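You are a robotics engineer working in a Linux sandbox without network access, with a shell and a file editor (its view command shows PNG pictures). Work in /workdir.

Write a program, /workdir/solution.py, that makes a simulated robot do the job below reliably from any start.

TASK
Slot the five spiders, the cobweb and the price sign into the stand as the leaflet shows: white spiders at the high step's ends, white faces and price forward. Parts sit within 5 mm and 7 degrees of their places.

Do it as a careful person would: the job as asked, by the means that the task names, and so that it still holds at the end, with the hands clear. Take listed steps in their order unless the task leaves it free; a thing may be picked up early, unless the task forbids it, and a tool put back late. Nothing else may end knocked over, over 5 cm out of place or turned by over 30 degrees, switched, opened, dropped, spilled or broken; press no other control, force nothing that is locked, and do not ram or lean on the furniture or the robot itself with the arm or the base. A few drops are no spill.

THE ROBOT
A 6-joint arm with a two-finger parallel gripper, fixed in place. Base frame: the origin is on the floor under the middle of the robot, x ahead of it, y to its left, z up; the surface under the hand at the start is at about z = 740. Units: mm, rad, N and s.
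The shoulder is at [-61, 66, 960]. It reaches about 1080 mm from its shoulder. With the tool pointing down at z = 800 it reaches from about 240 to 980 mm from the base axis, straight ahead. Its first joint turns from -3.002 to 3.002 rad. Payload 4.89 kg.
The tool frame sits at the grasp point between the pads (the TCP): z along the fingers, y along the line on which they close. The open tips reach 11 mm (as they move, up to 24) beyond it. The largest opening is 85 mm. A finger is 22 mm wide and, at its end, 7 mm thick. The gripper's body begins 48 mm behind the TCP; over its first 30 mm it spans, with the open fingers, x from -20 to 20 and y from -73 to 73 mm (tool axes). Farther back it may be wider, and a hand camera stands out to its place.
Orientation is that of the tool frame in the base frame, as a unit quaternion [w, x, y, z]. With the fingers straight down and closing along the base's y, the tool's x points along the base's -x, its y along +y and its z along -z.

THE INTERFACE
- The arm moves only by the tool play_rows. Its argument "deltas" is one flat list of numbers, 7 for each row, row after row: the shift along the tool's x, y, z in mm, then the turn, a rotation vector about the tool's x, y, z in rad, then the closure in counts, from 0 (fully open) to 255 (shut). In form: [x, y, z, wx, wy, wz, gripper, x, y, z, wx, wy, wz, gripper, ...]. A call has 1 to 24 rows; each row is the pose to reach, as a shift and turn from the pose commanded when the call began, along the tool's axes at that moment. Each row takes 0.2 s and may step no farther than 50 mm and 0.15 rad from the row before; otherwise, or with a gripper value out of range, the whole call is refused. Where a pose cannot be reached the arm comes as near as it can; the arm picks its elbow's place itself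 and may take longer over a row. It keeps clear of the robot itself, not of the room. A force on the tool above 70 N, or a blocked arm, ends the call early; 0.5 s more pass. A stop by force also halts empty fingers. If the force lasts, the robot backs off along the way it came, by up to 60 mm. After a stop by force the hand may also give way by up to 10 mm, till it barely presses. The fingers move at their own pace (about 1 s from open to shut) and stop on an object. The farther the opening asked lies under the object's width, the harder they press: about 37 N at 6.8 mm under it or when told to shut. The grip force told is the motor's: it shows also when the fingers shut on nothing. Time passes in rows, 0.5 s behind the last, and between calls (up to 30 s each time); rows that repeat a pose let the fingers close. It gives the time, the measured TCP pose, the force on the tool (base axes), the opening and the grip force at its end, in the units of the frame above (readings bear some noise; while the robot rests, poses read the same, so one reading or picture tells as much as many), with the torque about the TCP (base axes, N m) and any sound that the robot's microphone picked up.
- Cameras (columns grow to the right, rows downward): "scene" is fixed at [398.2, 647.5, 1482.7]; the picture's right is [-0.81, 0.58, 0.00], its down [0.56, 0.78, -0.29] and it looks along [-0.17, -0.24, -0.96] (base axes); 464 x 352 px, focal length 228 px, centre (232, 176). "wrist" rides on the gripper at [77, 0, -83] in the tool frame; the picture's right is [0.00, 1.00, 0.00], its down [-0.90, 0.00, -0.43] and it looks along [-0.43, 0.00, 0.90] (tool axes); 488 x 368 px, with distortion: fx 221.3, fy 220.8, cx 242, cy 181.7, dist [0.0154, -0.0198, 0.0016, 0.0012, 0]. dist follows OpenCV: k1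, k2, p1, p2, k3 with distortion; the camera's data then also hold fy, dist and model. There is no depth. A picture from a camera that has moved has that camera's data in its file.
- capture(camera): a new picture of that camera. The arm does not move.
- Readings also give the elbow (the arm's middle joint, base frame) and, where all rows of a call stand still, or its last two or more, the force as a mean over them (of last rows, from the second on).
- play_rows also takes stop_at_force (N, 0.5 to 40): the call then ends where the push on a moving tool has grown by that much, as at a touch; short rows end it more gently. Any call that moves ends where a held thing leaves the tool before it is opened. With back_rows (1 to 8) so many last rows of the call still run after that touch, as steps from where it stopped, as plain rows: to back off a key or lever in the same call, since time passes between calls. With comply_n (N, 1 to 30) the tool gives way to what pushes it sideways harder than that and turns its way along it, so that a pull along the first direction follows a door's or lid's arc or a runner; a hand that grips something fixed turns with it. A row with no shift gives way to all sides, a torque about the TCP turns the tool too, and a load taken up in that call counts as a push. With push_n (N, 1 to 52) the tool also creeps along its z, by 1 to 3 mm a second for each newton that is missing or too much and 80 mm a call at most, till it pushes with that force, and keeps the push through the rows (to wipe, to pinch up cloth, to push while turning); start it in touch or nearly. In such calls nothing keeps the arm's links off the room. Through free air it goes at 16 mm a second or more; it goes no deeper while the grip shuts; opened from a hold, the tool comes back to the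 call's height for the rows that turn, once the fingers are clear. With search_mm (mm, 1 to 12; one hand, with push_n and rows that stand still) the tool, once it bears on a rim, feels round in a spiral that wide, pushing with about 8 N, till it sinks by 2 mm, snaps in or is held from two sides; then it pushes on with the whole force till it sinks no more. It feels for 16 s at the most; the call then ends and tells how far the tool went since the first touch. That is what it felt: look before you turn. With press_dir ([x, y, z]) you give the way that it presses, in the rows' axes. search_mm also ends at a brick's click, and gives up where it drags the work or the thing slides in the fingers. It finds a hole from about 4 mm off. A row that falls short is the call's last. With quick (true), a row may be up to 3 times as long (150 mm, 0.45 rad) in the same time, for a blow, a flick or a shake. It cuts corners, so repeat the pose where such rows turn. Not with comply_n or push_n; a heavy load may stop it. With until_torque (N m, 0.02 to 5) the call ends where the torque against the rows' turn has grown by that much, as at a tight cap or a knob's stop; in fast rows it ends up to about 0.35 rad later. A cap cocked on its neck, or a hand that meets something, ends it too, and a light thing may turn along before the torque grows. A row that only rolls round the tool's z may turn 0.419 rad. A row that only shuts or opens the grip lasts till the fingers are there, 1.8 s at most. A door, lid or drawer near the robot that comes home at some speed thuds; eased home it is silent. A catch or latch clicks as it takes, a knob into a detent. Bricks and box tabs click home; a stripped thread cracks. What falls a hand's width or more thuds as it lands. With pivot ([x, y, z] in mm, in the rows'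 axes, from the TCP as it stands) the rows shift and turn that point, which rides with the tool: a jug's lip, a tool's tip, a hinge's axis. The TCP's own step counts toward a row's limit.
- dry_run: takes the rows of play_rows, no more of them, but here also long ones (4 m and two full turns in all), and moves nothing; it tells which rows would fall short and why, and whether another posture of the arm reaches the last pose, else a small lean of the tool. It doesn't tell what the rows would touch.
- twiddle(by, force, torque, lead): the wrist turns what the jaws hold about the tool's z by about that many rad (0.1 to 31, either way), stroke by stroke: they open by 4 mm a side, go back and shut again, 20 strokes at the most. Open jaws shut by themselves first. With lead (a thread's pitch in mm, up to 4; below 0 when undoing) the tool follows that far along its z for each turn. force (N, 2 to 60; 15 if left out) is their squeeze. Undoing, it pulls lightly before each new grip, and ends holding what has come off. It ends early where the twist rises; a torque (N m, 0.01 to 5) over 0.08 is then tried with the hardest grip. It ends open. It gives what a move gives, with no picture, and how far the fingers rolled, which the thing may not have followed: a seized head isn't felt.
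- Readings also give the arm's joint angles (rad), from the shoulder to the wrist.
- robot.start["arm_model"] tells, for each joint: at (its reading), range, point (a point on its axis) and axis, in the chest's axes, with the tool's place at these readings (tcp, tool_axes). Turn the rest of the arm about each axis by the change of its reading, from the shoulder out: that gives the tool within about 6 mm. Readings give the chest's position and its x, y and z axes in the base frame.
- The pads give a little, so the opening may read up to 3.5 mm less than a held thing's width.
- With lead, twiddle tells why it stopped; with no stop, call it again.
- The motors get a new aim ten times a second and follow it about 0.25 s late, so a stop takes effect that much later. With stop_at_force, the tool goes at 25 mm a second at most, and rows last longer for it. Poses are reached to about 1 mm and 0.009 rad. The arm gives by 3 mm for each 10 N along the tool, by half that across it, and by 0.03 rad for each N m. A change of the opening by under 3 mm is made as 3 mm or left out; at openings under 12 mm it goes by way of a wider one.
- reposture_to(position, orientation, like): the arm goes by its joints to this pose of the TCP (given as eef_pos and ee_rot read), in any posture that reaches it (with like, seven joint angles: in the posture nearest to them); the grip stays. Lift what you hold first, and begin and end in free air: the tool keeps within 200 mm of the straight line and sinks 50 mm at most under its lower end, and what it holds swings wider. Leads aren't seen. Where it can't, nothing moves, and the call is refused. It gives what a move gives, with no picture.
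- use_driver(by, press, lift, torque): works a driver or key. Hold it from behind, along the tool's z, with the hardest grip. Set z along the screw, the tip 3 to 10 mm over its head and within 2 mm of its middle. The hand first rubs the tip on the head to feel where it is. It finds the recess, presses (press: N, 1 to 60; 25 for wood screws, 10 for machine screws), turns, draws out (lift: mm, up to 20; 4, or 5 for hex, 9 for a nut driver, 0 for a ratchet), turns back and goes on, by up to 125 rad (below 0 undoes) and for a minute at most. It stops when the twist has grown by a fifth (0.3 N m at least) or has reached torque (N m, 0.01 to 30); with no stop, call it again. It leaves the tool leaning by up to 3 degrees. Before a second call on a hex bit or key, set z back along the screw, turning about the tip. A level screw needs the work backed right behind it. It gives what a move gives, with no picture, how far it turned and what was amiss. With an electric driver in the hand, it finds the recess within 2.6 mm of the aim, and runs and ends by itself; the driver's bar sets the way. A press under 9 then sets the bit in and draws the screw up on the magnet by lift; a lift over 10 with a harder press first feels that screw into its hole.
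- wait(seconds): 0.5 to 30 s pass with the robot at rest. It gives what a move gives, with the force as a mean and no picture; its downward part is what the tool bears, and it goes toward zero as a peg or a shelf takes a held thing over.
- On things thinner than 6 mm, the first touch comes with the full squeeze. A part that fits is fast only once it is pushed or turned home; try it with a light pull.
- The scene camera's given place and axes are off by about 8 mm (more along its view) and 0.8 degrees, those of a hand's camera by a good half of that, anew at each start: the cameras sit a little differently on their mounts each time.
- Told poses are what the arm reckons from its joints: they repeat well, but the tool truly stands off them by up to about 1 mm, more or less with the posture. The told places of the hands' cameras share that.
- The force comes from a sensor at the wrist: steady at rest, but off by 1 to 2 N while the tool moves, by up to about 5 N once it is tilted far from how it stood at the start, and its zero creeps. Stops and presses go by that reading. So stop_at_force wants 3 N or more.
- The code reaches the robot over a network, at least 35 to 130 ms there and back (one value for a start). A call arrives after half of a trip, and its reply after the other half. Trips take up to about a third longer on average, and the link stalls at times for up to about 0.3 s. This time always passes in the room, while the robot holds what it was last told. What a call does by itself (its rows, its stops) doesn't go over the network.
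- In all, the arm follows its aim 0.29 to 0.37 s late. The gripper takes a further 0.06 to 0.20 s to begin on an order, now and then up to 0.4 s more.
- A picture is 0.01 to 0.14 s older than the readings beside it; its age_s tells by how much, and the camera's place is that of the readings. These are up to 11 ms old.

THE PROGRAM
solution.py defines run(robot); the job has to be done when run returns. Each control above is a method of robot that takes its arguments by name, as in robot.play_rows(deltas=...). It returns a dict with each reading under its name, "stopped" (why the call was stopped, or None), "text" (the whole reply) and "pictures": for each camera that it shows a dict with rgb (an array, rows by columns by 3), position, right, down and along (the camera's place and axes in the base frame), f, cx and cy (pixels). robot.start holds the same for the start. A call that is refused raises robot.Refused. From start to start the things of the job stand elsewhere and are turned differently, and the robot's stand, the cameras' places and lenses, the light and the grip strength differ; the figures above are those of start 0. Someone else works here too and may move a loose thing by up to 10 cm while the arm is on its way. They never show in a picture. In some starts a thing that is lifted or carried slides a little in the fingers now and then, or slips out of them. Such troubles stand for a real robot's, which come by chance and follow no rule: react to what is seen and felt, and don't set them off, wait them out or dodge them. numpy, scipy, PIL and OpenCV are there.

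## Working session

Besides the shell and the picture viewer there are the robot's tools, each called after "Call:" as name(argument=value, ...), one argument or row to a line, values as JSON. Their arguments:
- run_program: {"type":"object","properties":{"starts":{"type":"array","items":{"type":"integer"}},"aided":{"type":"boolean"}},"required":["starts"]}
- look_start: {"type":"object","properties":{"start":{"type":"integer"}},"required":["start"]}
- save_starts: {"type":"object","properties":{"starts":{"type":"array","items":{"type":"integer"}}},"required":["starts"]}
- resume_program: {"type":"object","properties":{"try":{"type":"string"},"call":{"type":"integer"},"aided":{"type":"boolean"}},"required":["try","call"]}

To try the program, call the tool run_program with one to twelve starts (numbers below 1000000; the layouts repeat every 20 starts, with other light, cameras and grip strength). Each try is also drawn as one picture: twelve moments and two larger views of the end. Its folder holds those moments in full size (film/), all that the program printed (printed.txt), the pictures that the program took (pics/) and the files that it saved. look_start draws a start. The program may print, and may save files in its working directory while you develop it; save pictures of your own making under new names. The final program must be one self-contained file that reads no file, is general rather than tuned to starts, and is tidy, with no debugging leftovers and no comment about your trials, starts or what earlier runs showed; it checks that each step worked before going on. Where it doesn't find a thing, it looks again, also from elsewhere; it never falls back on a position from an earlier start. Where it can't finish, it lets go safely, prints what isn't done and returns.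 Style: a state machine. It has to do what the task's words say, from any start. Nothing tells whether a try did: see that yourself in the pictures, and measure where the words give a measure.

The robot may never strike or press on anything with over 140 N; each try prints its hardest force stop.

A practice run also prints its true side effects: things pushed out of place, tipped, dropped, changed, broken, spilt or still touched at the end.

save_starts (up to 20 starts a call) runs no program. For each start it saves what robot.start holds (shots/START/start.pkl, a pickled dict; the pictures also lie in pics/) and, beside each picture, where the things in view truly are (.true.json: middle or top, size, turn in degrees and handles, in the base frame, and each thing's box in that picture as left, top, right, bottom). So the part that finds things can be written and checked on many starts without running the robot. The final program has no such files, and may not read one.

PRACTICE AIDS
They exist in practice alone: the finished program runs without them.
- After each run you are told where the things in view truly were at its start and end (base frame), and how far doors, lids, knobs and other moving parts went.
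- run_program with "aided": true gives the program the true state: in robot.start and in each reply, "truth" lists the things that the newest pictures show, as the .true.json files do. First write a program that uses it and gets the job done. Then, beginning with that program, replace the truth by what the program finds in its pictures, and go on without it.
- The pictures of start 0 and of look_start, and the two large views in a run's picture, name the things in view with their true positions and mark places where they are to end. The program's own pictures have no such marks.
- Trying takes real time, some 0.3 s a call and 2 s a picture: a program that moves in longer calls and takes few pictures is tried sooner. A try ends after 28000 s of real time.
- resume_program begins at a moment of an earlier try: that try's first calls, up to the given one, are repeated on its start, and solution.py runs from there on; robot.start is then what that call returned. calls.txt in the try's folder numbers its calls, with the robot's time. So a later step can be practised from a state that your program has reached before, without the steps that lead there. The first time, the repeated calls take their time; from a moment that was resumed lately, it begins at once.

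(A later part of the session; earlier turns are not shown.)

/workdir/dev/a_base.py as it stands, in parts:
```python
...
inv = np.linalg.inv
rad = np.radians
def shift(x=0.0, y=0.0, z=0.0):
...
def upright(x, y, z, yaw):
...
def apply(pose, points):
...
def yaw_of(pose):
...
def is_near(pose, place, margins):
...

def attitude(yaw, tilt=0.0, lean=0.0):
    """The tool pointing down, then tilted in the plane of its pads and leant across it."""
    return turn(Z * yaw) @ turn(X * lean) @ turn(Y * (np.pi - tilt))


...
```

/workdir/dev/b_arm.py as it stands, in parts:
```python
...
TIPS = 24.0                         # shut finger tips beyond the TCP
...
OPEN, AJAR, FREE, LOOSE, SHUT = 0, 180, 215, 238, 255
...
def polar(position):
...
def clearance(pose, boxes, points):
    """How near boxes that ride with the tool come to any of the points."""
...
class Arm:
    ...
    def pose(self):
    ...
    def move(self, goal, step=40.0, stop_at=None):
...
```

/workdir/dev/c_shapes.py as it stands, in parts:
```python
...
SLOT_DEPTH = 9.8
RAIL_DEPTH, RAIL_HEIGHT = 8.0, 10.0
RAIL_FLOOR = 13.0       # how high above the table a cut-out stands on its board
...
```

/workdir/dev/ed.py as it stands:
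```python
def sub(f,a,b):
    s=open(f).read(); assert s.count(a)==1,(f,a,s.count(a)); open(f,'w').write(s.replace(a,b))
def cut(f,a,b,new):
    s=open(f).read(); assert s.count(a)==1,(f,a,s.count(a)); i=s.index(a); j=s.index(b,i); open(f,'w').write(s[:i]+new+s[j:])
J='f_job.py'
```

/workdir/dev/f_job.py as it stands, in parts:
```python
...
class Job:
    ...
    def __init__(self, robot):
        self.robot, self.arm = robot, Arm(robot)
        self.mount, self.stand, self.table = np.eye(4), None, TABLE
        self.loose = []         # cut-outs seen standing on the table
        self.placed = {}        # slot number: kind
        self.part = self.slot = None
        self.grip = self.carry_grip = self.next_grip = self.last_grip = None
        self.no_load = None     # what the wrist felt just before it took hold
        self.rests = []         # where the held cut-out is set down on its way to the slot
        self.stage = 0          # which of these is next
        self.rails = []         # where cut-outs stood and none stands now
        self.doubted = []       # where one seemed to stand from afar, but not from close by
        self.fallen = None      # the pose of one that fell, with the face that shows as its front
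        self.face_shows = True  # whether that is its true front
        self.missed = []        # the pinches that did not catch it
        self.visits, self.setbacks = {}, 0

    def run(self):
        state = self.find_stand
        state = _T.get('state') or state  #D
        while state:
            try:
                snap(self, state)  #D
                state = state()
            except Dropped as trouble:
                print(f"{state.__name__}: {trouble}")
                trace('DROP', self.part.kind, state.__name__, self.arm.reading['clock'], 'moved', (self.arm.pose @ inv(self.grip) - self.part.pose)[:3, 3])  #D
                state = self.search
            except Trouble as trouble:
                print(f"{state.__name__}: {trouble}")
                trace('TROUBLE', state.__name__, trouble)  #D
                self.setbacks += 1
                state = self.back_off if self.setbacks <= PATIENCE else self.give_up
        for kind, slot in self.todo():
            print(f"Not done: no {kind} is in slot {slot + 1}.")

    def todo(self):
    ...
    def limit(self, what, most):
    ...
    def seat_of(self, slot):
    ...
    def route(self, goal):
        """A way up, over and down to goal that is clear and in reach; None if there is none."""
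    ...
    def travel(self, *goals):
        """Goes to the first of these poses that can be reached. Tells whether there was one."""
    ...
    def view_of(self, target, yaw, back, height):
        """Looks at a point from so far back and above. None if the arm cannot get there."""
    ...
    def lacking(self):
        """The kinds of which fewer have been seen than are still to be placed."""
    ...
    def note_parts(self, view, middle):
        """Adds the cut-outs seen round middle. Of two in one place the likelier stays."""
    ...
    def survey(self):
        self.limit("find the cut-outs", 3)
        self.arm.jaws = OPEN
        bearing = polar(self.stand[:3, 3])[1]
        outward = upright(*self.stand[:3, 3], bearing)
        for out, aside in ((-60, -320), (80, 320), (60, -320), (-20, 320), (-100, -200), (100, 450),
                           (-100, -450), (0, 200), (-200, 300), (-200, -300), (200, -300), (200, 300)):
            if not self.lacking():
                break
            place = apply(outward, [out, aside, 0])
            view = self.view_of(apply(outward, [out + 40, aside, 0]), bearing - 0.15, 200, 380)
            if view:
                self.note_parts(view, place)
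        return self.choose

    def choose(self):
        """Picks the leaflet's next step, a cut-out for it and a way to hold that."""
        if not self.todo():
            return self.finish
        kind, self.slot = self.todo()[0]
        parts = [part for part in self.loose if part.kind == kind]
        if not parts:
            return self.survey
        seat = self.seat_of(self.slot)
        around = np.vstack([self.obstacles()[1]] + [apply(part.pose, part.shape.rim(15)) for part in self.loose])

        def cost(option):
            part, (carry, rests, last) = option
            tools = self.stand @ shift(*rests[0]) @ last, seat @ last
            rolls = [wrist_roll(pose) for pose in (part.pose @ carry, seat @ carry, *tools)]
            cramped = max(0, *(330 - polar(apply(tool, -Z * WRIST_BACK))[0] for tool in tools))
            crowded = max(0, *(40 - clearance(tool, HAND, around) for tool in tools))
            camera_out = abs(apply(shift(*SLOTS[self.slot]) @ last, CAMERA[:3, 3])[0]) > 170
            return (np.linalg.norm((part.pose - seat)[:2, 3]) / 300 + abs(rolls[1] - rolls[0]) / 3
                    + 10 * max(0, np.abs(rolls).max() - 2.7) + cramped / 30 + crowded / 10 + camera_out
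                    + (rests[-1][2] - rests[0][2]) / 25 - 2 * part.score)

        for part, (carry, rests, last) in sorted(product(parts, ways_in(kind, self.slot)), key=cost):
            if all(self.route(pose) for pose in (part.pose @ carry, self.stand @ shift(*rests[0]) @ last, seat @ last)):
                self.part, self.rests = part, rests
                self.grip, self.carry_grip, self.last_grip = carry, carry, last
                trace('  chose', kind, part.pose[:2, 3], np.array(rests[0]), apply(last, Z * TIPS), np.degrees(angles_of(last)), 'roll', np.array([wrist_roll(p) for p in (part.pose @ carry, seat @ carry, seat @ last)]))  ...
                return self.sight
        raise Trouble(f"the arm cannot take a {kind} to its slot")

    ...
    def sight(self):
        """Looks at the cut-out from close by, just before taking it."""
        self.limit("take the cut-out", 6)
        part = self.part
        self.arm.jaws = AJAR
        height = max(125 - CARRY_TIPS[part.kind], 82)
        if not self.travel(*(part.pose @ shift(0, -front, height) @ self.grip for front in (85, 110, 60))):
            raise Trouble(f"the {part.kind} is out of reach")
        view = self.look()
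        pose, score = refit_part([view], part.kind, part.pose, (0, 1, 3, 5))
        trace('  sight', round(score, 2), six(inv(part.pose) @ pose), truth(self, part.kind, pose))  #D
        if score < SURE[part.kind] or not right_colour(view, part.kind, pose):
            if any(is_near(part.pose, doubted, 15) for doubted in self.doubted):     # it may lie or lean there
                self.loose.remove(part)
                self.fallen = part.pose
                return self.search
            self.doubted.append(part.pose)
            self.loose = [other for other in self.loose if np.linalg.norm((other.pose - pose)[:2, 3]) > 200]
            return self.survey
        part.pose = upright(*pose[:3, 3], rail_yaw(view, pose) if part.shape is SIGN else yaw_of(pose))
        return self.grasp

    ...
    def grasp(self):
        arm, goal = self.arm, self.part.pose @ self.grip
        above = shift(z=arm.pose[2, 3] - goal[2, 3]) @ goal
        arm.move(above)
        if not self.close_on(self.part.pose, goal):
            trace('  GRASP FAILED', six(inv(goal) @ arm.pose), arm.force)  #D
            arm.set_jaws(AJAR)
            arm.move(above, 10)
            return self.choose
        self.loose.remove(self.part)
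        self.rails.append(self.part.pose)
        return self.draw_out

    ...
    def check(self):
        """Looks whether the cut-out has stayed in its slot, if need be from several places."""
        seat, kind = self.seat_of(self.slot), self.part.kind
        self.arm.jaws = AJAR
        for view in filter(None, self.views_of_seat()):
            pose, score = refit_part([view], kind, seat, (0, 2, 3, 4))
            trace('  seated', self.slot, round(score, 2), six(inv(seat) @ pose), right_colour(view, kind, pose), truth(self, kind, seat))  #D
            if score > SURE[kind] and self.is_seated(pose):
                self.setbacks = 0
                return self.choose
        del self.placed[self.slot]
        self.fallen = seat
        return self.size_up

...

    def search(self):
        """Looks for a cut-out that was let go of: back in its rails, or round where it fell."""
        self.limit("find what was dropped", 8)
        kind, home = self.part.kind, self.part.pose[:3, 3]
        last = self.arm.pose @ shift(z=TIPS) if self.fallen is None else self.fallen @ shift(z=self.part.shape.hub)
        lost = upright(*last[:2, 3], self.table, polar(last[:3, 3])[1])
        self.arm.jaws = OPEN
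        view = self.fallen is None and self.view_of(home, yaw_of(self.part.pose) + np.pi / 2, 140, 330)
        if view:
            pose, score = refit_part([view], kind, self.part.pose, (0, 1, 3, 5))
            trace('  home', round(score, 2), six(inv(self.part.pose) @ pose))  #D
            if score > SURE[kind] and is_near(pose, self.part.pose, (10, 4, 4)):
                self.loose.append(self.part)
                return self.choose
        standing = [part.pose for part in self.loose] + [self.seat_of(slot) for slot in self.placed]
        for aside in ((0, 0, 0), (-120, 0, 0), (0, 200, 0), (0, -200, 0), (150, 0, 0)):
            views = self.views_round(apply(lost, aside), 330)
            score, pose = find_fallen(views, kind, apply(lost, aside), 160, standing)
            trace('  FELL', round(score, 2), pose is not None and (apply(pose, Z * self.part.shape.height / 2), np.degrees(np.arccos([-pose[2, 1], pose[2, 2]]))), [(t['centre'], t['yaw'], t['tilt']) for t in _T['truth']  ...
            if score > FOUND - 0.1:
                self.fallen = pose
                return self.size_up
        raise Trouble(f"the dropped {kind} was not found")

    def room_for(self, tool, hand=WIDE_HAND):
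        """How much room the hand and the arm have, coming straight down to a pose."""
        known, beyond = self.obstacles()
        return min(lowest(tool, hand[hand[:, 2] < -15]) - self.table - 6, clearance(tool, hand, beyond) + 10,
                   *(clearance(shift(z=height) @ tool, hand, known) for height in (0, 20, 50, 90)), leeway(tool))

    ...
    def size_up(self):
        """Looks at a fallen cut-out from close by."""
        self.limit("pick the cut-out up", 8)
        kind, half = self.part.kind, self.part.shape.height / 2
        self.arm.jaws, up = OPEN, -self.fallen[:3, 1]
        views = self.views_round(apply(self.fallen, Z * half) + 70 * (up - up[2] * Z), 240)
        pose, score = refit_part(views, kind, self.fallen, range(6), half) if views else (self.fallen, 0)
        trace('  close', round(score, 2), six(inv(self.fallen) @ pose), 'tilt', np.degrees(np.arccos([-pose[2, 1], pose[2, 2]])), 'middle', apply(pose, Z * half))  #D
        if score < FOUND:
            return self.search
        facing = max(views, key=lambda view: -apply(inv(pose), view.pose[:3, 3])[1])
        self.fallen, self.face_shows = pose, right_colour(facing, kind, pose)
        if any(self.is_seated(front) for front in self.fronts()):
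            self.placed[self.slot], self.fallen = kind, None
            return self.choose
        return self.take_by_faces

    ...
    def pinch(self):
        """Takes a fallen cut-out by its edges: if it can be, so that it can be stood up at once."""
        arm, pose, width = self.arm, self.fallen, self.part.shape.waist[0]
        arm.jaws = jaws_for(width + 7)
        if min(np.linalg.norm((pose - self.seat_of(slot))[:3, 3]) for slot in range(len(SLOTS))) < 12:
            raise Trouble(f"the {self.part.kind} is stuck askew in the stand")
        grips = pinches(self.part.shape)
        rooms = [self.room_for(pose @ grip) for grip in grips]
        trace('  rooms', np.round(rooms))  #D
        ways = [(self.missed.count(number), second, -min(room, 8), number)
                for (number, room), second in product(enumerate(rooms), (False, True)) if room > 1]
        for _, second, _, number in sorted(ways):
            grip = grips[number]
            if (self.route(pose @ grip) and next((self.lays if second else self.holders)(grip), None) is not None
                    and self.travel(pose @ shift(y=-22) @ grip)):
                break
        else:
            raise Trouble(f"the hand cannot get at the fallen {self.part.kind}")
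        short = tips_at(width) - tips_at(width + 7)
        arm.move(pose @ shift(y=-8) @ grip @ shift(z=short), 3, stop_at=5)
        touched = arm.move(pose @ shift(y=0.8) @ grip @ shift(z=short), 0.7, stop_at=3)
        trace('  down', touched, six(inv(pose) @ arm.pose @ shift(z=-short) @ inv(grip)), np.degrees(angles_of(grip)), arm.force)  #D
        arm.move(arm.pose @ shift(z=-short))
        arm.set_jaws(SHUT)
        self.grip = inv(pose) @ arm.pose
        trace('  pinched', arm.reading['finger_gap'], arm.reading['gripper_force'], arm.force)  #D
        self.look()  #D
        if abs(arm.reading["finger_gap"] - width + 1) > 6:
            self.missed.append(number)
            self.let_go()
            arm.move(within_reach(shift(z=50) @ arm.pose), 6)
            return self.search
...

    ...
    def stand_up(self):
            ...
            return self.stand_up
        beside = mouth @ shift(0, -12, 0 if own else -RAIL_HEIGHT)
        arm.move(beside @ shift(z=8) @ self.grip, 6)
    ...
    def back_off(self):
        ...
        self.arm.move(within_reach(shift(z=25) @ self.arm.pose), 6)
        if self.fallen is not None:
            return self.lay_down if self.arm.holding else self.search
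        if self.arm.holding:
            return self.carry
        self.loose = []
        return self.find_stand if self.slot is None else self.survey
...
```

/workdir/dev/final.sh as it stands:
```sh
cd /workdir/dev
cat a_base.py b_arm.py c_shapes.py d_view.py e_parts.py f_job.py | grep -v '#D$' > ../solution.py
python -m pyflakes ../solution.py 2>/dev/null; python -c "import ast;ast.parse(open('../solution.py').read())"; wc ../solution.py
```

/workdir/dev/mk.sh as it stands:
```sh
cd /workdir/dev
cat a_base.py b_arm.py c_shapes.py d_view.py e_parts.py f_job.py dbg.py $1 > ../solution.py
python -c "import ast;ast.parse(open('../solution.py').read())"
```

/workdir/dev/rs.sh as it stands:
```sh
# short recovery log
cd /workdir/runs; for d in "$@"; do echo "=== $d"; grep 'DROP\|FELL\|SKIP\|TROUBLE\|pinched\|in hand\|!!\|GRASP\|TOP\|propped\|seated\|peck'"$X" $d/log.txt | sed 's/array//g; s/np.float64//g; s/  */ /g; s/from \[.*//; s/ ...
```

```bash
cd /workdir; X='\|by faces\|home\|lays' W=130 sh dev/rs.sh 037_start40 037_start41 037_start42 037_start47 | cut -c1-1100
```

```text
=== 037_start40

DROP cobweb carry 141.9 ; home 0.35 [ -2.74 3.22 0.6 -14.07 0.12 0.88]; FELL 0.95 [([149.0, 825.0, 749.0], -41.0, 5)] ; lays [10, 10, 19, 19]; pinched 39.9; lays [10, 10, 19, 19]; propped [-0.19 1.35 -1.14 -0.02 0.3 -0.24] [1.1 1. 3.2] T [ 0.6 -1.1 -2.3] yaw 0.1 tilt 35 h 97.0; FELL 0.94 [([230.0, 405.0, 779.0], -56.0, 27)] ; lays [6, 6, 6, 6]; pinched 39.9; lays [5, 5, 5, 5]; propped [-0.27 1.58 -0.68 0.32 -0.01 0.23] [1.4 1.3 1.8] T [ 0.3 -0.3 -1.2] yaw 0.1 tilt 36 h 99.0; FELL 0.94 [([240.0, 412.0, 782.0], -56.0, 30)] ; by faces 11 [180. -0. 0.];pp seated 0 0.65;
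DROP brown spider carry 527.1 ; home 0.26 [-11.14 0.5 0.18 8.81 0.18 3.76]; FELL 0.81 [([374.0, 654.0, 748.0], 58.0, 5)] ; pinched 66.9; hand True 0.87 [-0.4 0.3 -2.4] yaw 0.0 tilt 88;pp seated 1 0.92;
DROP white spider carry 701.0 ; home 0.23 [ 3.92 -1.97 -0.07 3.28 -0.31 9.27]; FELL 0.95 [([575.0, 268.0, 804.0], -41.0, 58)] ; pinched 66.9;
DROP white spider stand_up 794.1 ; FELL 0.37 [([380.0, 536.0, 760.0], -54.0, 158)] ; FELL 0.3 [([380.0, 536.0, 760.0], -54.0, 158)] ; FELL 0.95 [([380.0, 536.0, 760.0], -54.0, 158)] ; lays [16, 16, 20, 23]; !! clock: 982.6 | eef_pos: [398.6, 549.4, 869.3]  j: [0.764, 1.058, 0.0, 0.705, 0.843, 1.454, 0.075]  joints allow a turn about t;TROUBLE pinch stopped in row 17: the arm was blocked; the commanded pose is now the measured one;SKIP;
DROP white spider carry 1012.9 ; home 0.25 [-12.47 -2.42 -0. 0.75 -0. 3.39]; FELL 0.98 [([-18.0, 688.0, 762.0], -83.0, 169), ([380.0, 536.0, 760.0], -54.0, 158)] ; pinched 66.9; hand False 0.82 [ 0.4 -1. -1.2] yaw 179.3 tilt 90;pp seated 3 0.88;
DROP brown spider carry 1222.6 ; home 0.94 [-3.89 0.01 -0. -0.07 0. -0.08];p seated 4 0.88;
DROP brown spider carry 1340.8 ; home 0.29 [25.65 11.24 0.44 11.35 -0.23 -0.32]; FELL 0.95 [([682.0, 263.0, 759.0], -99.0, 4)] ; pinched 0.0; FELL 0.87 [([679.0, 294.0, 750.0], -95.0, 5)] ; pinched 0.0; FELL 0.75 [([677.0, 295.0, 749.0], -93.0, 6)] ; pinched 5.1; FELL 0.5 [([678.0, 291.0, 750.0], -94.0, 6)] ; FELL 0.57 [([678.0, 291.0, 750.0], -94.0, 6)] ; FELL 0.68 [([678.0, 291.0, 750.0], -94.0, 6)] ; FELL 0.95 [([678.0, 291.0, 750.0], -94.0, 6)] ; lays [16, 16, 16, 17]; !! clock: 1891.1 | eef_pos: [398.4, 549.6, 868.5]  j: [0.764, 1.056, 0.0, 0.707, 0.845, 1.45, 0.073]  joints allow a turn about t;TROUBLE pinch stopped in row 17: the arm was blocked; the commanded pose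 is now the measured one;SKIP;
DROP price sign carry 1928.5 ; home 0.44 [ 3.02 13.44 0.93 14.16 0.01 -22.85]; FELL 0.75 [([381.0, 431.0, 788.0], -147.0, 75)] ; FELL 0.74 [([381.0, 431.0, 788.0], -147.0, 75)] ; FELL 0.74 [([381.0, 431.0, 788.0], -147.0, 75)] ; FELL 0.76 [([381.0, 431.0, 788.0], -147.0, 75)] ; FELL 0.76 [([381.0, 431.0, 788.0], -147.0, 75)] ; FELL 0.73 [([381.0, 431.0, 788.0], -147.0, 75)] ; FELL 0.76 [([381.0, 431.0, 788.0], -147.0, 75)] ; FELL 0.76 [([381.0, 431.0, 788.0], -147.0, 75)] ;TROUBLE search too many tries to find what was dropped;SKIP;
=== 037_start41

DROP cobweb carry 130.1 ; home 0.18 [-2.93 -1.85 0. -4.33 -0.06 2.72]; FELL 0.87 [([298.0, 563.0, 758.0], -126.0, 166)] ; lays [-57, -57, -15, -15]; lays [-57, -57, -9, -9]; lays [-59, -59, -59, -59]; lays [-9, -9, -1, -1]; lays [3, 3, 10, 10]; pinched 36.0; lays [3, 3, 10, 10]; propped [ 0.3 0.82 -0.84 -0.05 -0.19 -0.19] [ 0.5 -0.1 0.4] T [-0.3 -0.4 0.5] yaw -179.2 tilt 144 h 100.0; FELL 0.9 [([243.0, 337.0, 783.0], 128.0, 149)] ; by faces 15 [180. -0. 0.];p seated 0 0.58;
DROP brown spider carry 372.3 ; home 0.38 [-1.49 14.66 -0.06 0.54 0.01 1.04]; FELL 0.97 [([65.0, 524.0, 759.0], -79.0, 174)] ; pinched 67.2; hand False 0.82 [-0.1 -0.2 0.5] yaw -179.7 tilt 90;pp seated 1 0.91;
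DROP white spider carry 610.8 ; home 0.34 [-9.46 -0.12 0.07 5.48 0.19 5.22]; FELL 0.87 [([647.0, 15.0, 795.0], -49.0, 119)] ; pinched 66.8; hand False 0.81 [-0.5 1.8 0.3] yaw -179.0 tilt 92;pppppp seated 2 0.89;
DROP white spider carry 855.6 ; home 0.32 [ 5.27 -3.81 0.06 -5. -0.03 1.01]; FELL 0.96 [([215.0, 635.0, 759.0], -32.0, 18)] ; pinched 66.8; hand False 0.77 [-1. 0.3 0.2] yaw 0.3 tilt 89;ppp seated 3 0.87;
DROP brown spider carry 1079.0 ; home 0.36 [ 8.45 -1.52 0.01 1.79 -0.05 -7.77]; FELL 0.96 [([568.0, 33.0, 794.0], -59.0, 140)] ; pinched 66.8; hand False 0.82 [-0.9 0.3 -0.1] yaw -179.7 tilt 91;ppp seated 4 0.86;
DROP brown spider carry 1319.8 ; home 0.29 [-12.11 -0.42 0.05 1.49 -0.18 12.1 ]; FELL 0.97 [([207.0, 527.0, 758.0], 83.0, 169)] ; lays [10, 10, 10, 10]; pinched 67.2; lays [10, 10, 10, 10]; propped [ -0.53 -22.23 0.23 -0.09 0.03 0.51] [ 2.4 -1.9 1.2] T [-1.1 1.8 -1.8] yaw -179.2 tilt 157 h 42.0; FELL 0.97 [([499.0, 413.0, 741.0], -2.0, 180)] ; lays [18, 19, 19, 19]; pinched 66.8; lays [18, 19, 19, 19]; propped [ -0.47 -24.81 0.51 -0.26 0.08 0.18] [0.8 0.9 0.9] T [ 0. -2.2 -1. ] yaw -179.2 tilt 178 h 6.0; FELL 0.97 [([501.0, 413.0, 741.0], 1.0, 180)] ; pinched 66.8; hand True 0.88 [ 0.5 -0.5 0.6] yaw 179.9 tilt 91;ppp seated 5 0.82;
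DROP price sign carry 1694.1 ; home 0.23 [ 0.25 3.31 -0.01 -0.41 0. 0.04]; FELL 0.75 [([491.0, 232.0, 786.0], 146.0, 62)] ;TROUBLE pinch the hand cannot get at the fallen price sign;SKIP;
=== 037_start42

DROP cobweb carry 137.0 ; home 0.27 [-0.39 7.9 0.42 8.86 -0.01 2.05]; FELL 0.31 [([426.0, 836.0, 803.0], 151.0, 49)] ; FELL 0.28 [([426.0, 836.0, 803.0], 151.0, 49)] ; FELL 0.31 [([426.0, 836.0, 803.0], 151.0, 49)] ; FELL 0.34 [([426.0, 836.0, 803.0], 151.0, 49)] ; FELL 0.0 False [([426.0, 836.0, 803.0], 151.0, 49)] ;TROUBLE search the dropped cobweb was not found;TROUBLE survey too many tries to find the cut-outs;TROUBLE survey too many tries to find the cut-outs;TROUBLE survey too many tries to find the cut-outs;
=== 037_start47

DROP cobweb carry 141.4 ; home 0.26 [10.59 1.74 -0. -4.59 -0.02 1.41]; FELL 0.27 [([69.0, 807.0, 756.0], -75.0, 170)] ; FELL 0.31 [([69.0, 807.0, 756.0], -75.0, 170)] ; FELL 0.74 [([69.0, 807.0, 756.0], -75.0, 170)] ;TROUBLE pinch the hand cannot get at the fallen cobweb;SKIP;
DROP brown spider carry 364.1 ; home 0.28 [-1.72 4.87 0.05 3.42 0.01 1.66]; FELL 0.97 [([88.0, 684.0, 756.0], -84.0, 177)] ; pinched 67.1; hand True 0.78 [ 0. -1.1 -0.8] yaw -179.0 tilt 90;pp seated 1 0.89;
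DROP white spider carry 525.5 ; home 0.44 [ 6.63 -0.28 0.07 -3.99 0.19 -11.09]; FELL 0.39 [] ; FELL 0.33 [] ; FELL 0.34 [] ; FELL 0.36 [] ; FELL 0.39 [] ;TROUBLE search the dropped white spider was not found;pp seated 2 0.86; GRASP FAILED [ 0.56 0.28 -15.26 0.16 -0.2 0.22] [ 0.6 -0.2 0.2]; GRASP FAILED [ 0.44 0.48 -15.06 -0.05 -0.11 0.21] [0.5 0.2 0.3]; GRASP FAILED [ 0.14 -0.29 -15.15 -0. 0. -0.25] [ 0.3 -0.1 0.5]; GRASP FAILED [ 0.53 -0.28 -15.15 -0. 0. -0.26] [ 0.5 -0.7 0.4]; GRASP FAILED [ 0.24 0.08 -15.15 -0.09 -0.21 -0.31] [0.3 0. 0.4]; GRASP FAILED [ 0.11 0.59 -15.05 0.42 -0.18 -0.24] [ 0.3 -0.1 0.3];TROUBLE sight too many tries to take the cut-out; GRASP FAILED [ 0.14 0.41 -15.36 0.11 -0.05 -0.27] [0. 0.2 0.2]; GRASP FAILED [ -0.09 0.66 -14.87 -0.11 0.05 -0.03] [-0.3 -0.5 0.6]; GRASP FAILED [ 0.05 0.49 -15.07 -0.06 0.15 0.03] [-0.3 -0.1 0.8]; GRASP FAILED [ -0.13 0.36 -14.87 -0.11 0.05 0.11] [-0.5 0. 0.3]; GRASP FAILED [ 0.28 -0.01 -15.28 -0.09 -0.21 0.19] [ 0.5 -0.1 0.4]; GRASP FAILED [ 0.13 0.06 -14.88 -0.11 0.05 0.15] [-0.3 -0.6 0.2];TROUBLE sight too many tries to take th
```

```bash
cd /workdir/runs && for d in 0[0-3]*_start*; do if [ -f $d/log.txt ] && ! grep -q injected $d/printed.txt 2>/dev/null; then grep -H '^DROP' $d/log.txt | cut -c1-130; fi; done | sed 's/\/log.txt//' | head -50; cd ..; X='\|by faces\|home\|lays' W=130 sh dev/rs.sh 037_start51 037_start53 | cut -c1-1500 | grep -v 'seated [0-9] [0-9.]*;$'
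```

```text
021_start10:DROP brown spider clock: 161.9 | eef_pos: [395.4, 519.9, 937.4] | ee_rot: [-0.001, -0.682, 0.731, 0.001] | wri
021_start10:DROP brown spider clock: 197.1 | eef_pos: [395.4, 520.3, 948.3] | ee_rot: [0.002, -0.683, 0.73, -0.001] | wris
021_start10:DROP white spider clock: 421.6 | eef_pos: [512.2, -168.7, 947.9] | ee_rot: [-0.001, 0.815, -0.579, 0.0] | wris
021_start16:DROP cobweb clock: 75.0 | eef_pos: [155.7, 636.3, 1023.2] | ee_rot: [-0.002, 0.918, -0.397, -0.001] | wrist_fo
021_start2:DROP white spider clock: 214.8 | eef_pos: [156.9, 830.6, 942.2] | ee_rot: [0.0, 0.934, -0.356, 0.002] | wrist_f
021_start2:DROP white spider clock: 253.6 | eef_pos: [332.1, 621.3, 979.8] | ee_rot: [0.002, 0.952, -0.307, 0.002] | wrist
022_start2:DROP brown spider carry 162.6 moved [-0.1 -0.1 73.6]
022_start2:DROP white spider carry 313.7 moved [-16.71  18.4  140.3 ]
022_start3:DROP brown spider carry 289.3 moved [ 0.6   0.29 71.  ]
024_start0:DROP brown spider regrip 218.6 moved [-182.66  283.52   37.47]
024_start2:DROP brown spider carry 170.6 moved [ -0.32  -0.17 135.9 ]
026_start1:DROP cobweb pinch 174.7 moved [ 62.76 109.32 161.47]
026_start1:DROP cobweb pinch 246.9 moved [ 62.66 110.39 161.31]
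026_start1:DROP cobweb pinch 319.9 moved [ 62.44 109.85 161.49]
026_start1:DROP cobweb pinch 394.8 moved [ 63.14 109.25 161.39]
026_start1:DROP cobweb pinch 469.8 moved [ 63.3  109.84 162.2 ]
032_start24:DROP brown spider carry 177.5 moved [ -9.91  10.12 144.7 ]
032_start28:DROP brown spider back_off 178.7 moved [-0.32  0.01 89.3 ]
032_start29:DROP brown spider check 382.4 moved [-309.16  223.9    51.46]
034_start29:DROP price sign check 676.0 moved [-137.97  208.96  131.93]
034_start30:DROP brown spider regrip 284.1 moved [ 160.2  -300.62   51.  ]
034_start30:DROP brown spider insert 1304.9 moved [-85.71 304.89  49.41]
034_start34:DROP brown spider check 314.2 moved [-109.8   184.75  198.92]
034_start34:DROP brown spider back_off 1028.5 moved [167.57 534.28 153.29]
034_start35:DROP brown spider regrip 263.1 moved [-342.94  227.43   51.  ]
034_start38:DROP white spider carry 298.3 moved [ 0.15 -0.67 92.8 ]
034_start38:DROP brown spider carry 476.4 moved [-104.17   77.57  164.  ]
034_start38:DROP brown spider lay_down 1063.5 moved [-274.53  279.27  251.2 ]
034_start39:DROP brown spider regrip 181.3 moved [-316.64  265.33   51.  ]
034_start39:DROP price sign check 1204.2 moved [-163.74  206.57  132.62]
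034_start39:DROP price sign stand_up 1306.9 moved [-186.63  241.77  116.45]
035_start28:DROP brown spider carry 196.6 moved [ -0.18  -0.08 112.5 ]
035_start34:DROP white spider carry 319.7 moved [ 66.19  -2.8  149.  ]
035_start38:DROP white spider carry 299.2 moved [-0.03 -0.14 97.7 ]
036_start34:DROP white spider stand_up 404.8 moved [ 40.19   6.4  113.86]
=== 037_start51

DROP cobweb carry 200.2 ; home 0.2 [-1.95 -1.31 0.14 8.21 0.15 9.94]; FELL 0.26 [([495.0, 869.0, 741.0], 90.0, 0)] ; FELL 0.26 [([495.0, 869.0, 741.0], 90.0, 0)] ; FELL 0.33 [([495.0, 869.0, 741.0], 90.0, 0)] ; FELL 0.28 [([495.0, 869.0, 741.0], 90.0, 0)] ; FELL 0.94 [([495.0, 869.0, 741.0], 90.0, 0)] ; FELL 0.95 [([495.0, 869.0, 741.0], 90.0, 0)] ; FELL 0.95 [([495.0, 869.0, 741.0], 90.0, 0)] ; FELL 0.94 [([495.0, 869.0, 741.0], 90.0, 0)] ; FELL 0.95 [([495.0, 869.0, 741.0], 90.0, 0)] ; FELL 0.95 [([495.0, 869.0, 741.0], 90.0, 0)] ; FELL 0.95 [([495.0, 869.0, 741.0], 90.0, 0)] ; FELL 0.95 [([495.0, 869.0, 741.0], 90.0, 0)] ;TROUBLE search too many tries to find what was dropped;SKIP;
DROP brown spider carry 495.1 ; home 0.33 [ 3.51 0.27 0.01 -1.36 0.03 -4.06]; FELL 0.96 [([235.0, 645.0, 804.0], -27.0, 55)] ; pinched 67.2;
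DROP white spider carry 997.4 ; home 0.28 [12.46 11.94 0.26 5.36 0.1 -2.45]; FELL 0.97 [([353.0, 570.0, 760.0], -39.0, 158)] ; lays [23, 23, 23, 23]; pinched 66.8; lays [23, 23, 23, 23]; propped [ 0.2 0.32 -0.07 0.16 -0.12 0.13] [-0.7 0.1 1.5] T [-0.2 -0.1 -0.6] yaw 179.7 tilt 180 h 4.0; FELL 0.98 [([463.0, 377.0, 741.0], -158.0, 180)] ; pinched 66.8;
DROP white spider stand_up 1193.3 ; FELL 0.35 [([262.0, 667.0, 763.0], 130.0, 180)] ; FELL 0.29 [([262.0, 667.0, 763.0], 130.0, 180)] ; FELL 0.84 [([262.0, 667.0, 763.0], 130.0, 180)] ; pinched 67.2; hand False 0.82 [ 0.9 0.2 -0.6] yaw 178.6 tilt 90;pppppppp
DROP white spider stand_up 1456.8 ; FELL 0.98 [([265.0, 676.0, 763.0], 137.0, 180)] ; pinched 67.2; hand False 0.82 [ 1. -0.6 -0.4] yaw -179.8 tilt 90;pppppppp hand False 0.82 [ 0.8 -0.8 -0.9] yaw -179.8 tilt 90;
DROP white spider stand_up 1618.1 ; FELL 0.98 [([227.0, 663.0, 763.0], 149.0, 180)] ; pinched 67.2;
DROP price sign carry 2568.6 ; home 0.29 [-6.41 -0.9 -0.01 14.06 0.75 7.99]; FELL 0.97 [([688.0, 83.0, 741.0], -60.0, 180)] ; pinched 58.0;
DROP price sign stand_up 2665.1 ; FELL 0.69 [([445.0, 323.0, 741.0], 41.0, 180)] ;TROUBLE pinch the hand cannot get at the fallen price sign;SKIP;
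=== 037_start53

DROP cobweb carry 138.1 ; home 0.18 [15.13 -1.15 0.04 -4.31 -0.06 0.39]; FELL 0.7 [([34.0, 936.0, 767.0], 89.0, 2)] ;TROUBLE pinch the hand cannot get at the fallen cobweb;SKIP;
DROP white spider carry 721.6 ; home 0.35 [22.44 -1.52 -0.07 2.59 0.09 -5.82]; FELL 0.93 [([565.0, 258.0, 804.0], -63.0, 123)] ; pinched 66.7;
DROP white spider stand_up 814.2 ; FELL 0.78 [([574.0, 224.0, 800.0], -52.0, 108)] ; pinched 66.7;
DROP white spider stand_up 931.8 ; FELL 0.4 [([130.0, 709.0, 762.0], 112.0, 169)] ; FELL 0.32 [([130.0, 709.0, 762.0], 112.0, 169)] ; FELL 0.37 [([130.0, 709.0, 762.0], 112.0, 169)] ; FELL 0.36 [([130.0, 709.0, 762.0], 112.0, 169)] ; FELL 0.33 [([130.0, 709.0, 762.0], 112.0, 169)] ;TROUBLE search the dropped white spider was not found;SKIP;
DROP brown spider carry 1407.8 ; home 0.38 [15.19 10.74 0.05 15.35 -0. 4.18]; FELL 0.94 [([708.0, 317.0, 764.0], -70.0, 10)] ; pinched 67.3;
DROP brown spider pinch 1491.8 ; FELL 0.95 [([698.0, 308.0, 763.0], -74.0, 1)] ; pinched 66.7;
```

```bash
cd /workdir && grep -n -B12 '!!' runs/037_start40/log.txt | grep -v cand | sed 's/array//g' | cut -c1-330 | head -13; grep -A14 'DROP price' runs/037_start40/log.txt | grep -v cand| sed 's/array//g' | cut -c1-200; grep 'DROP\|FELL' runs/037_start53/log.txt | sed 's/array//g' | cut -c1-200 | sed -n 8,17p; ls runs/037_start40/film
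```

```text
266-  holders [(0, False), (19, False), (0, False), (0, True), (-21, False), (0, False), (0, False)]
267-  holders [(0, False), (38, False), (0, False), (0, True), (9, False), (0, False), (0, False)]
268-  holders [(0, False), (0, False), (0, False), (1, True), (-50, False), (0, False), (0, False)]
269-  holders [(0, False), (56, False), (0, False), (0, True), (10, False), (0, False), (0, False)]
270-  holders [(-16, False), (-16, False), (-16, False), (1, True), (-73, False), (-16, False), (-16, False)]
271-  holders [(0, False), (31, False), (0, False), (-11, True), (-73, False), (0, False), (0, False)]
272-  holders []
273-  holders []
274-  holders []
275-  holders []
276-  holders []
277-  lays [16, 16, 20, 23]
278:  !! clock: 982.6 | eef_pos: [398.6, 549.4, 869.3] | ee_rot: [-0.425, -0.278, 0.851, -0.132] | wrist_force: [-1.4, -0.1, -1.0] | torque: [-0.08, -0.05, 0.2] | finger_gap: 73.2 | gripper_force: 0.1 | joint angles: [0.764, 1.058, 0.0, 0.705, 0.843, 1.454, 0.075] | elbow: [321.9, 261.0, 1169.1] | joints allow a turn about the t
DROP price sign carry 1928.5 moved [-66.   266.89 169.53]
> search 6 t 1928.5 call 931
  [v136]
  home 0.44 [  3.02  13.44   0.93  14.16   0.01 -22.85]
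  [v137]
  [v138]
  [v139]
DROP white spider carry 721.6 moved [ 1.3  -0.61 72.97]
  FELL 0.93 (([563.56, 257.65, 802.56]), ([57.64, 46.78])) [([565.0, 258.0, 804.0], -63.0, 123)] from [604.13 256.21 753.06]
DROP white spider stand_up 814.2 moved [ 1.11  5.89 67.82]
  FELL 0.78 (([572.23, 224.04, 799.9 ]), ([72.5 , 17.52])) [([574.0, 224.0, 800.0], -52.0, 108)] from [604.13 256.21 753.06]
DROP white spider stand_up 931.8 moved [-551.68  424.02   68.69]
  FELL 0.4 (([656.13,  53.61, 769.81]), ([35.91, 71.24])) [([130.0, 709.0, 762.0], 112.0, 169)] from [604.13 256.21 753.06]
  FELL 0.32 (([554.06, 211.2 , 826.02]), ([52.42, 37.69])) [([130.0, 709.0, 762.0], 112.0, 169)] from [604.13 256.21 753.06]
  FELL 0.37 (([704.24, 417.6 , 760.53]), ([53.31, 57.32])) [([130.0, 709.0, 762.0], 112.0, 169)] from [604.13 256.21 753.06]
  FELL 0.36 (([748.66, -26.5 , 780.64]), ([52.88, 39.39])) [([130.0, 709.0, 762.0], 112.0, 169)] from [604.13 256.21 753.06]
  FELL 0.33 (([772.33, 252.04, 809.67]), ([86.12, 14.06])) [([130.0, 709.0, 762.0], 112.0, 169)] from [604.13 256.21 753.06]
00_0s.png
01_46s.png
02_135s.png
03_218s.png
04_348s.png
05_543s.png
06_849s.png
07_1056s.png
08_1302s.png
09_1613s.png
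10_2227s.png
11_2566s.png
```

```bash
cd /workdir && awk '/t 1193/{f=1} f' runs/037_start51/log.txt | grep -v 'cand\|\[v\|holders' | sed 's/array//g' | cut -c1-170 | sed -n 8,50p
```

```text
> pinch 2 t 1358.3 call 591
  rooms [26. 17. 41. -9. 44. 11. 21. 24. 34. 46. 15.]
  down False [-0.23  0.23 -0.38  0.12  0.04  0.02] [90. 45.  0.] [-1.2 -0.6  1.1]
  pinched 67.2 32.4 [-1.3 -0.8 -0.5]
> stand_up 2 t 1381.0 call 604
  in hand False 0.82 [ 0.42 -0.   -0.58  0.   -1.73 -0.  ] T [ 0.9  0.2 -0.6] yaw 178.6 tilt 90 h 101.0 66.8
  touched 2.2715113377236094
  peck [-0.  0.] [ 0.65  0.11 -1.88] [-0.32  0.17  1.  ]
  push [-0.17  0.23 -1.89] [-0.2   0.57  1.8 ]
  peck [-0.   1.4] [-0.01  1.36 -1.85] [-0.11  0.62  1.2 ]
  push [ 0.17  1.51 -2.02] [0.07 0.49 0.6 ]
  peck [0.2 1.6] [ 0.83  1.32 -1.76] [-0.19  0.35  0.4 ]
  push [ 0.71  2.01 -1.73] [0.35 0.19 0.8 ]
  peck [1.  1.6] [ 0.87  1.94 -1.86] [-0.31 -0.06  0.6 ]
  push [ 0.79  2.07 -1.86] [-0.22 -0.23  1.2 ]
  peck [1.  1.6] [ 1.43  1.73 -1.85] [ 0.14 -0.04  0.7 ]
  push [ 1.3   1.71 -1.89] [-0.04 -0.14  0.6 ]
  peck [0.6 1.6] [ 1.42  1.71 -1.79] [0.34 0.42 0.7 ]
  push [ 1.36  1.57 -1.76] [0.4 0.1 1.2]
  peck [1.2 1.4] [ 0.28  1.79 -1.62] [-0.07 -0.49  1.1 ]
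  push [ 0.49  1.43 -1.72] [ 0.02 -0.67  1.2 ]
  peck [1.4 1.2] [ 1.5   1.37 -1.88] [-0.41  0.12  1.2 ]
  push [ 1.63  1.37 -1.96] [-0.14  0.26  1.7 ]
> stand_up 2 t 1453.7 call 655
DROP white spider stand_up 1456.8 moved [-25.82 -50.88 122.83]
> search 2 t 1456.8 call 659
  FELL 0.98 (([264.07, 676.35, 762.76]), ([ 0.05, 90.03])) [([265.0, 676.0, 763.0], 137.0, 180)] from [238.53 671.67 753.44]
> size_up 2 t 1479.5 call 672
  close 0.99 [-0.15  0.09  0.02  0.    0.02  0.  ] tilt [ 0.04 90.02] middle [263.99 676.45 762.68]
> take_by_faces 2 t 1513.5 call 685
> pinch 2 t 1513.5 call 685
  rooms [ 31.  -2.  41. -29.  44.   3.   9.  11.  33.  46.   5.]
  down False [-0.24  0.32  0.18  0.21  0.02  0.12] [90. 45.  0.] [-1.2 -0.2  0.7]
  pinched 67.2 32.9 [-1.4 -0.9 -0.2]
> stand_up 2 t 1536.2 call 698
  in hand False 0.82 [ 0.1  -0.    0.54 -0.    0.13 -0.  ] T [ 1.  -0.6 -0.4] yaw -179.8 tilt 90 h 99.0 67.2
  touched 2.5745737797671353
  peck [-0.  0.] [ 0.17  0.2  -2.11] [-0.11  0.62  1.1 ]
  push [ 0.09 -0.07 -2.11] [0.01 1.03 1.4 ]
  peck [-0.  1.] [-0.06  0.76 -1.81] [-0.68  0.2   0.8 ]
  push [-0.21  0.65 -1.97] [-0.63  0.11  1.5 ]
  peck [-0.6  1. ] [-0.45  1.59 -2.23] [-0.14  0.26  1.3 ]
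  push [-0.49  1.68 -2.31] [-0.37  0.26  1.7 ]
```

```bash
cd /workdir && for d in runs/037_*; do grep -A12 'in hand' $d/log.txt | awk '/in hand/{printf "\n%s %s ", $3, $4} /touched/{printf "touch %.1f: ", $2} /peck/{gsub(/[\[\]]/," "); printf "(%s,%s|%.1f) ", $2,$3,$6} /^>/{printf "."}' ; done | cut -c1-150
```

```text
True 0.87 touch 1.7: (0.,0.|-0.2) (-0.,1.6|-1.7) ...
False 0.82 touch 2.9: (0.,0.|-3.7) ....
False 0.82 touch 1.4: (-0.,0.|-1.8) ....
False 0.81 touch 1.4: (-0.,0.|-2.2) (0.2,0.6|-3.5) ...
False 0.77 touch 1.0: (-0.,0.|-3.8) ....
False 0.82 touch 1.6: (-0.,0.|-2.9) ...
True 0.88 touch -1.1: (0.,0.|0.3) (-0.,1.6|-1.6) (1.4,0.6|-2.3) ...
True 0.79 touch 0.2: (0.,0.|0.1) (0.,1.6|-2.1) ...
True 0.58 touch 0.5: (-0.,-0.|-1.9) ....
True 0.65 touch 0.8: (0.,-0.|-4.8) ....
True 0.75 touch 0.1: (0.,0.|-0.5) (0.2,-0.8|0.2) (-0.8,-0.8|0.1) (0.2,2.6|-2.3) ...
False 0.98 touch 0.2: (0.,-0.|-2.1) (-0.2,0.6|-2.2) ...
True 0.77 touch 0.2: (0.,0.|-1.3) ....
True 0.75 touch 0.5: (0.,0.|-4.5) ....
True 0.76 touch 0.5: (0.,0.|-1.8) ....
True 0.73 touch 0.5: (-0.,0.|-0.7) ....
False 0.97 touch 1.7: (0.,-0.|-1.6) (0.2,1.4|-4.1) ...
True 0.78 touch 0.9: (0.,0.|-1.0) (-0.2,1.|-1.9) ...
True 0.82 touch 0.4: (-0.,0.|-0.6) ....
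False 0.82 touch 2.3: (-0.,0.|-1.9) (-0.,1.4|-1.9) (0.2,1.6|-1.8) (1.,1.6|-1.9) (1.,1.6|-1.9) (0.6,1.6|-1.8) 
False 0.82 touch 2.6: (-0.,0.|-2.1) (-0.,1.|-1.8) (-0.6,1.|-2.2) (-1.,1.|-2.1) (-0.4,1.4|-2.3) (-0.4,1.4|-2.1) 
False 0.82 touch 2.4: ..
False 0.82 touch 2.3: (-0.,0.|-3.8) ....
True 0.76 touch 0.7: (-0.,0.|0.0) (0.2,1.2|-1.5) ...
True 0.76 touch -0.5: (-0.,0.|-1.4) ....
True 0.81 touch 0.1: (-0.,0.|0.2) (0.,1.8|-3.9) ...
False 0.8 touch 2.1: (-0.,0.|-4.9) ....
True 0.74 touch -0.7: (-0.,0.|-0.1) (0.2,-1.4|0.1) (0.2,2.|-4.0) ...
True 0.76 touch -0.1: (-0.,0.|-0.4) (-0.,1.4|-4.0) ...
```

```bash
cd /workdir/dev && python - <<'E'
from ed import *
sub('c_shapes.py','RAIL_DEPTH, RAIL_HEIGHT = 8.0, 10.0','RAIL_DEPTH = 8.0')
sub(J,'0 if own else -RAIL_HEIGHT','0 if own else -RAIL_DEPTH')
cut(J,'''            if any(is_near(part.pose, doubted, 15)''','''        part.pose = upright(*pose[:3, 3], rail_yaw''','''            return self.doubt
''')
sub(J,'''        self.doubted = []       # where one seemed to stand from afar, but not from close by
''','''        self.upset = False      # whether the cut-out has been dropped, or was not as it seemed
''')
sub(J,'''            arm.move(above, 10)
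            return self.choose
''','''            arm.move(above, 10)
            return self.doubt
''')
sub(J,'''                state = self.search
            except Trouble''','''                state = self.note_drop
            except Trouble''')
cut(J,'''    def search(self):''','''        standing = [part.pose for part in self.loose]''','''    def doubt(self):
        """A cut-out is not as it seemed. Its board may have been moved, or else it lies or leans."""
        part = self.part
        if self.upset:
            self.loose.remove(part)
            self.fallen = part.pose
            return self.size_up
        self.upset = True
        self.loose = [other for other in self.loose if np.linalg.norm((other.pose - part.pose)[:2, 3]) > 200]
        return self.survey

    def note_drop(self):
        """Notes where the cut-out was let go of, and looks whether it fell back into its rails."""
        home, tips = self.part.pose, apply(self.arm.pose, Z * TIPS)
        self.upset, self.fallen = True, upright(*tips[:2], self.table, yaw_of(self.arm.pose))
        self.arm.jaws = OPEN
        view = np.linalg.norm(tips[:2] - home[:2, 3]) < 60 and self.view_of(home[:3, 3], yaw_of(home) + np.pi / 2, 140, 330)
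        if view:
            self.note_parts(view, home[:3, 3])
        return self.search if self.part.kind in self.lacking() else self.choose

    def search(self):
        """Looks for a cut-out that lies or leans round where it was last known to be."""
        self.limit("find what was dropped", 8)
        kind, last = self.part.kind, apply(self.fallen, Z * self.part.shape.hub)
        lost = upright(*last[:2], self.table, polar(last)[1])
        self.arm.jaws = OPEN
''')
sub(J,"'from', home)  #D","'from', last)  #D")
sub(J,"clearance(tool, hand, beyond) + 10,","clearance(tool, hand, beyond) + 2,")
sub(J,'''            grip = grips[number]
            if (self.route(pose @ grip) and next((self.lays if second else self.holders)(grip), None) is not None
                    and self.travel(pose @ shift(y=-22) @ grip)):
                break
''','''            grip = grips[number]
            if self.route(pose @ grip) and next((self.lays if second else self.holders)(grip), None) is not None:
                self.tried.append(number)
                if self.travel(pose @ shift(y=-22) @ grip):
                    break
''')
sub(J,'''            self.missed.append(number)
''','')
sub(J,"self.missed.count(number)","self.tried.count(number)")
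sub(J,"        self.missed = []\n        return self.lay","        self.tried = []\n        return self.lay")
sub(J,"        self.missed = []        # the pinches","        self.tried = []         # the pinches")
sub(J,'''        if self.fallen is not None:
            return self.lay_down if self.arm.holding else self.search
        if self.arm.holding:
            return self.carry
''','''        if self.arm.holding:
            return self.carry if self.fallen is None else self.lay_down
''')
sub(J,'''                self.note_parts(view, place)
        return self.choose
''','''                self.note_parts(view, place)
        return self.search if self.fallen is not None and self.part.kind in self.lacking() else self.choose
''')
sub(J,'''        if not self.todo():
            return self.finish
        kind, self.slot = self.todo()[0]
''','''        if not self.todo():
            return self.finish
        if self.slot in self.placed:
            self.upset, self.setbacks = False, 0
        (kind, self.slot), self.fallen = self.todo()[0], None
''')
sub(J,'''                self.setbacks = 0
                return self.choose
''','''                return self.choose
''')
sub(J,'''            self.placed[self.slot], self.fallen = kind, None
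''','''            self.placed[self.slot] = kind
''')
E
grep -n 'is_near\|self.fallen' f_job.py a_base.py | cut -c1-140
```

```text
f_job.py:72:        self.fallen = None      # the pose of one that fell, with the face that shows as its front
f_job.py:132:        hand = HAND if self.fallen is None else WIDE_HAND
f_job.py:143:        if self.fallen is not None and not self.arm.holding:
f_job.py:144:            known = np.vstack([known, apply(self.fallen, self.part.shape.rim(15))])
f_job.py:256:        return self.search if self.fallen is not None and self.part.kind in self.lacking() else self.choose
f_job.py:264:        (kind, self.slot), self.fallen = self.todo()[0], None
f_job.py:501:        return is_near(pose, self.seat_of(self.slot), (4, 5, 7.5))
f_job.py:513:        self.fallen = seat
f_job.py:535:            self.fallen = part.pose
f_job.py:544:        self.upset, self.fallen = True, upright(*tips[:2], self.table, yaw_of(self.arm.pose))
f_job.py:554:        kind, last = self.part.kind, apply(self.fallen, Z * self.part.shape.hub)
f_job.py:563:                self.fallen = pose
f_job.py:617:        self.arm.jaws, up = OPEN, -self.fallen[:3, 1]
f_job.py:618:        views = self.views_round(apply(self.fallen, Z * half) + 70 * (up - up[2] * Z), 240)
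f_job.py:619:        pose, score = refit_part(views, kind, self.fallen, range(6), half) if views else (self.fallen, 0)
f_job.py:620:        trace('  close', round(score, 2), six(inv(self.fallen) @ pose), 'tilt', np.degrees(np.arccos([-pose[2, 1], pose[2, 2]])
f_job.py:624:        self.fallen, self.face_shows = pose, right_colour(facing, kind, pose)
f_job.py:632:        return [self.fallen @ turn(Z * np.pi * back) for back in (False, True)
f_job.py:655:        self.fallen = None
f_job.py:660:        arm, pose, width = self.arm, self.fallen, self.part.shape.waist[0]
f_job.py:706:        self.fallen = pose
f_job.py:740:        self.fallen = None
f_job.py:751:            return self.carry if self.fallen is None else self.lay_down
f_job.py:760:        home = self.part.pose if self.fallen is None else self.fallen
a_base.py:52:def is_near(pose, place, margins):
```

```bash
cd /workdir/dev && python - <<'E'
from ed import *
cut('a_base.py','def is_near(','def attitude(','')
sub(J,'''        return is_near(pose, self.seat_of(self.slot), (4, 5, 7.5))
''','''        off = inv(self.seat_of(self.slot)) @ pose
        return all(np.abs(off[:3, 3]) < (4, 5, 7.5)) and off.diagonal().min() > np.cos(rad(6))
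''')
E
sh mk.sh
```

```text
(no output)
```

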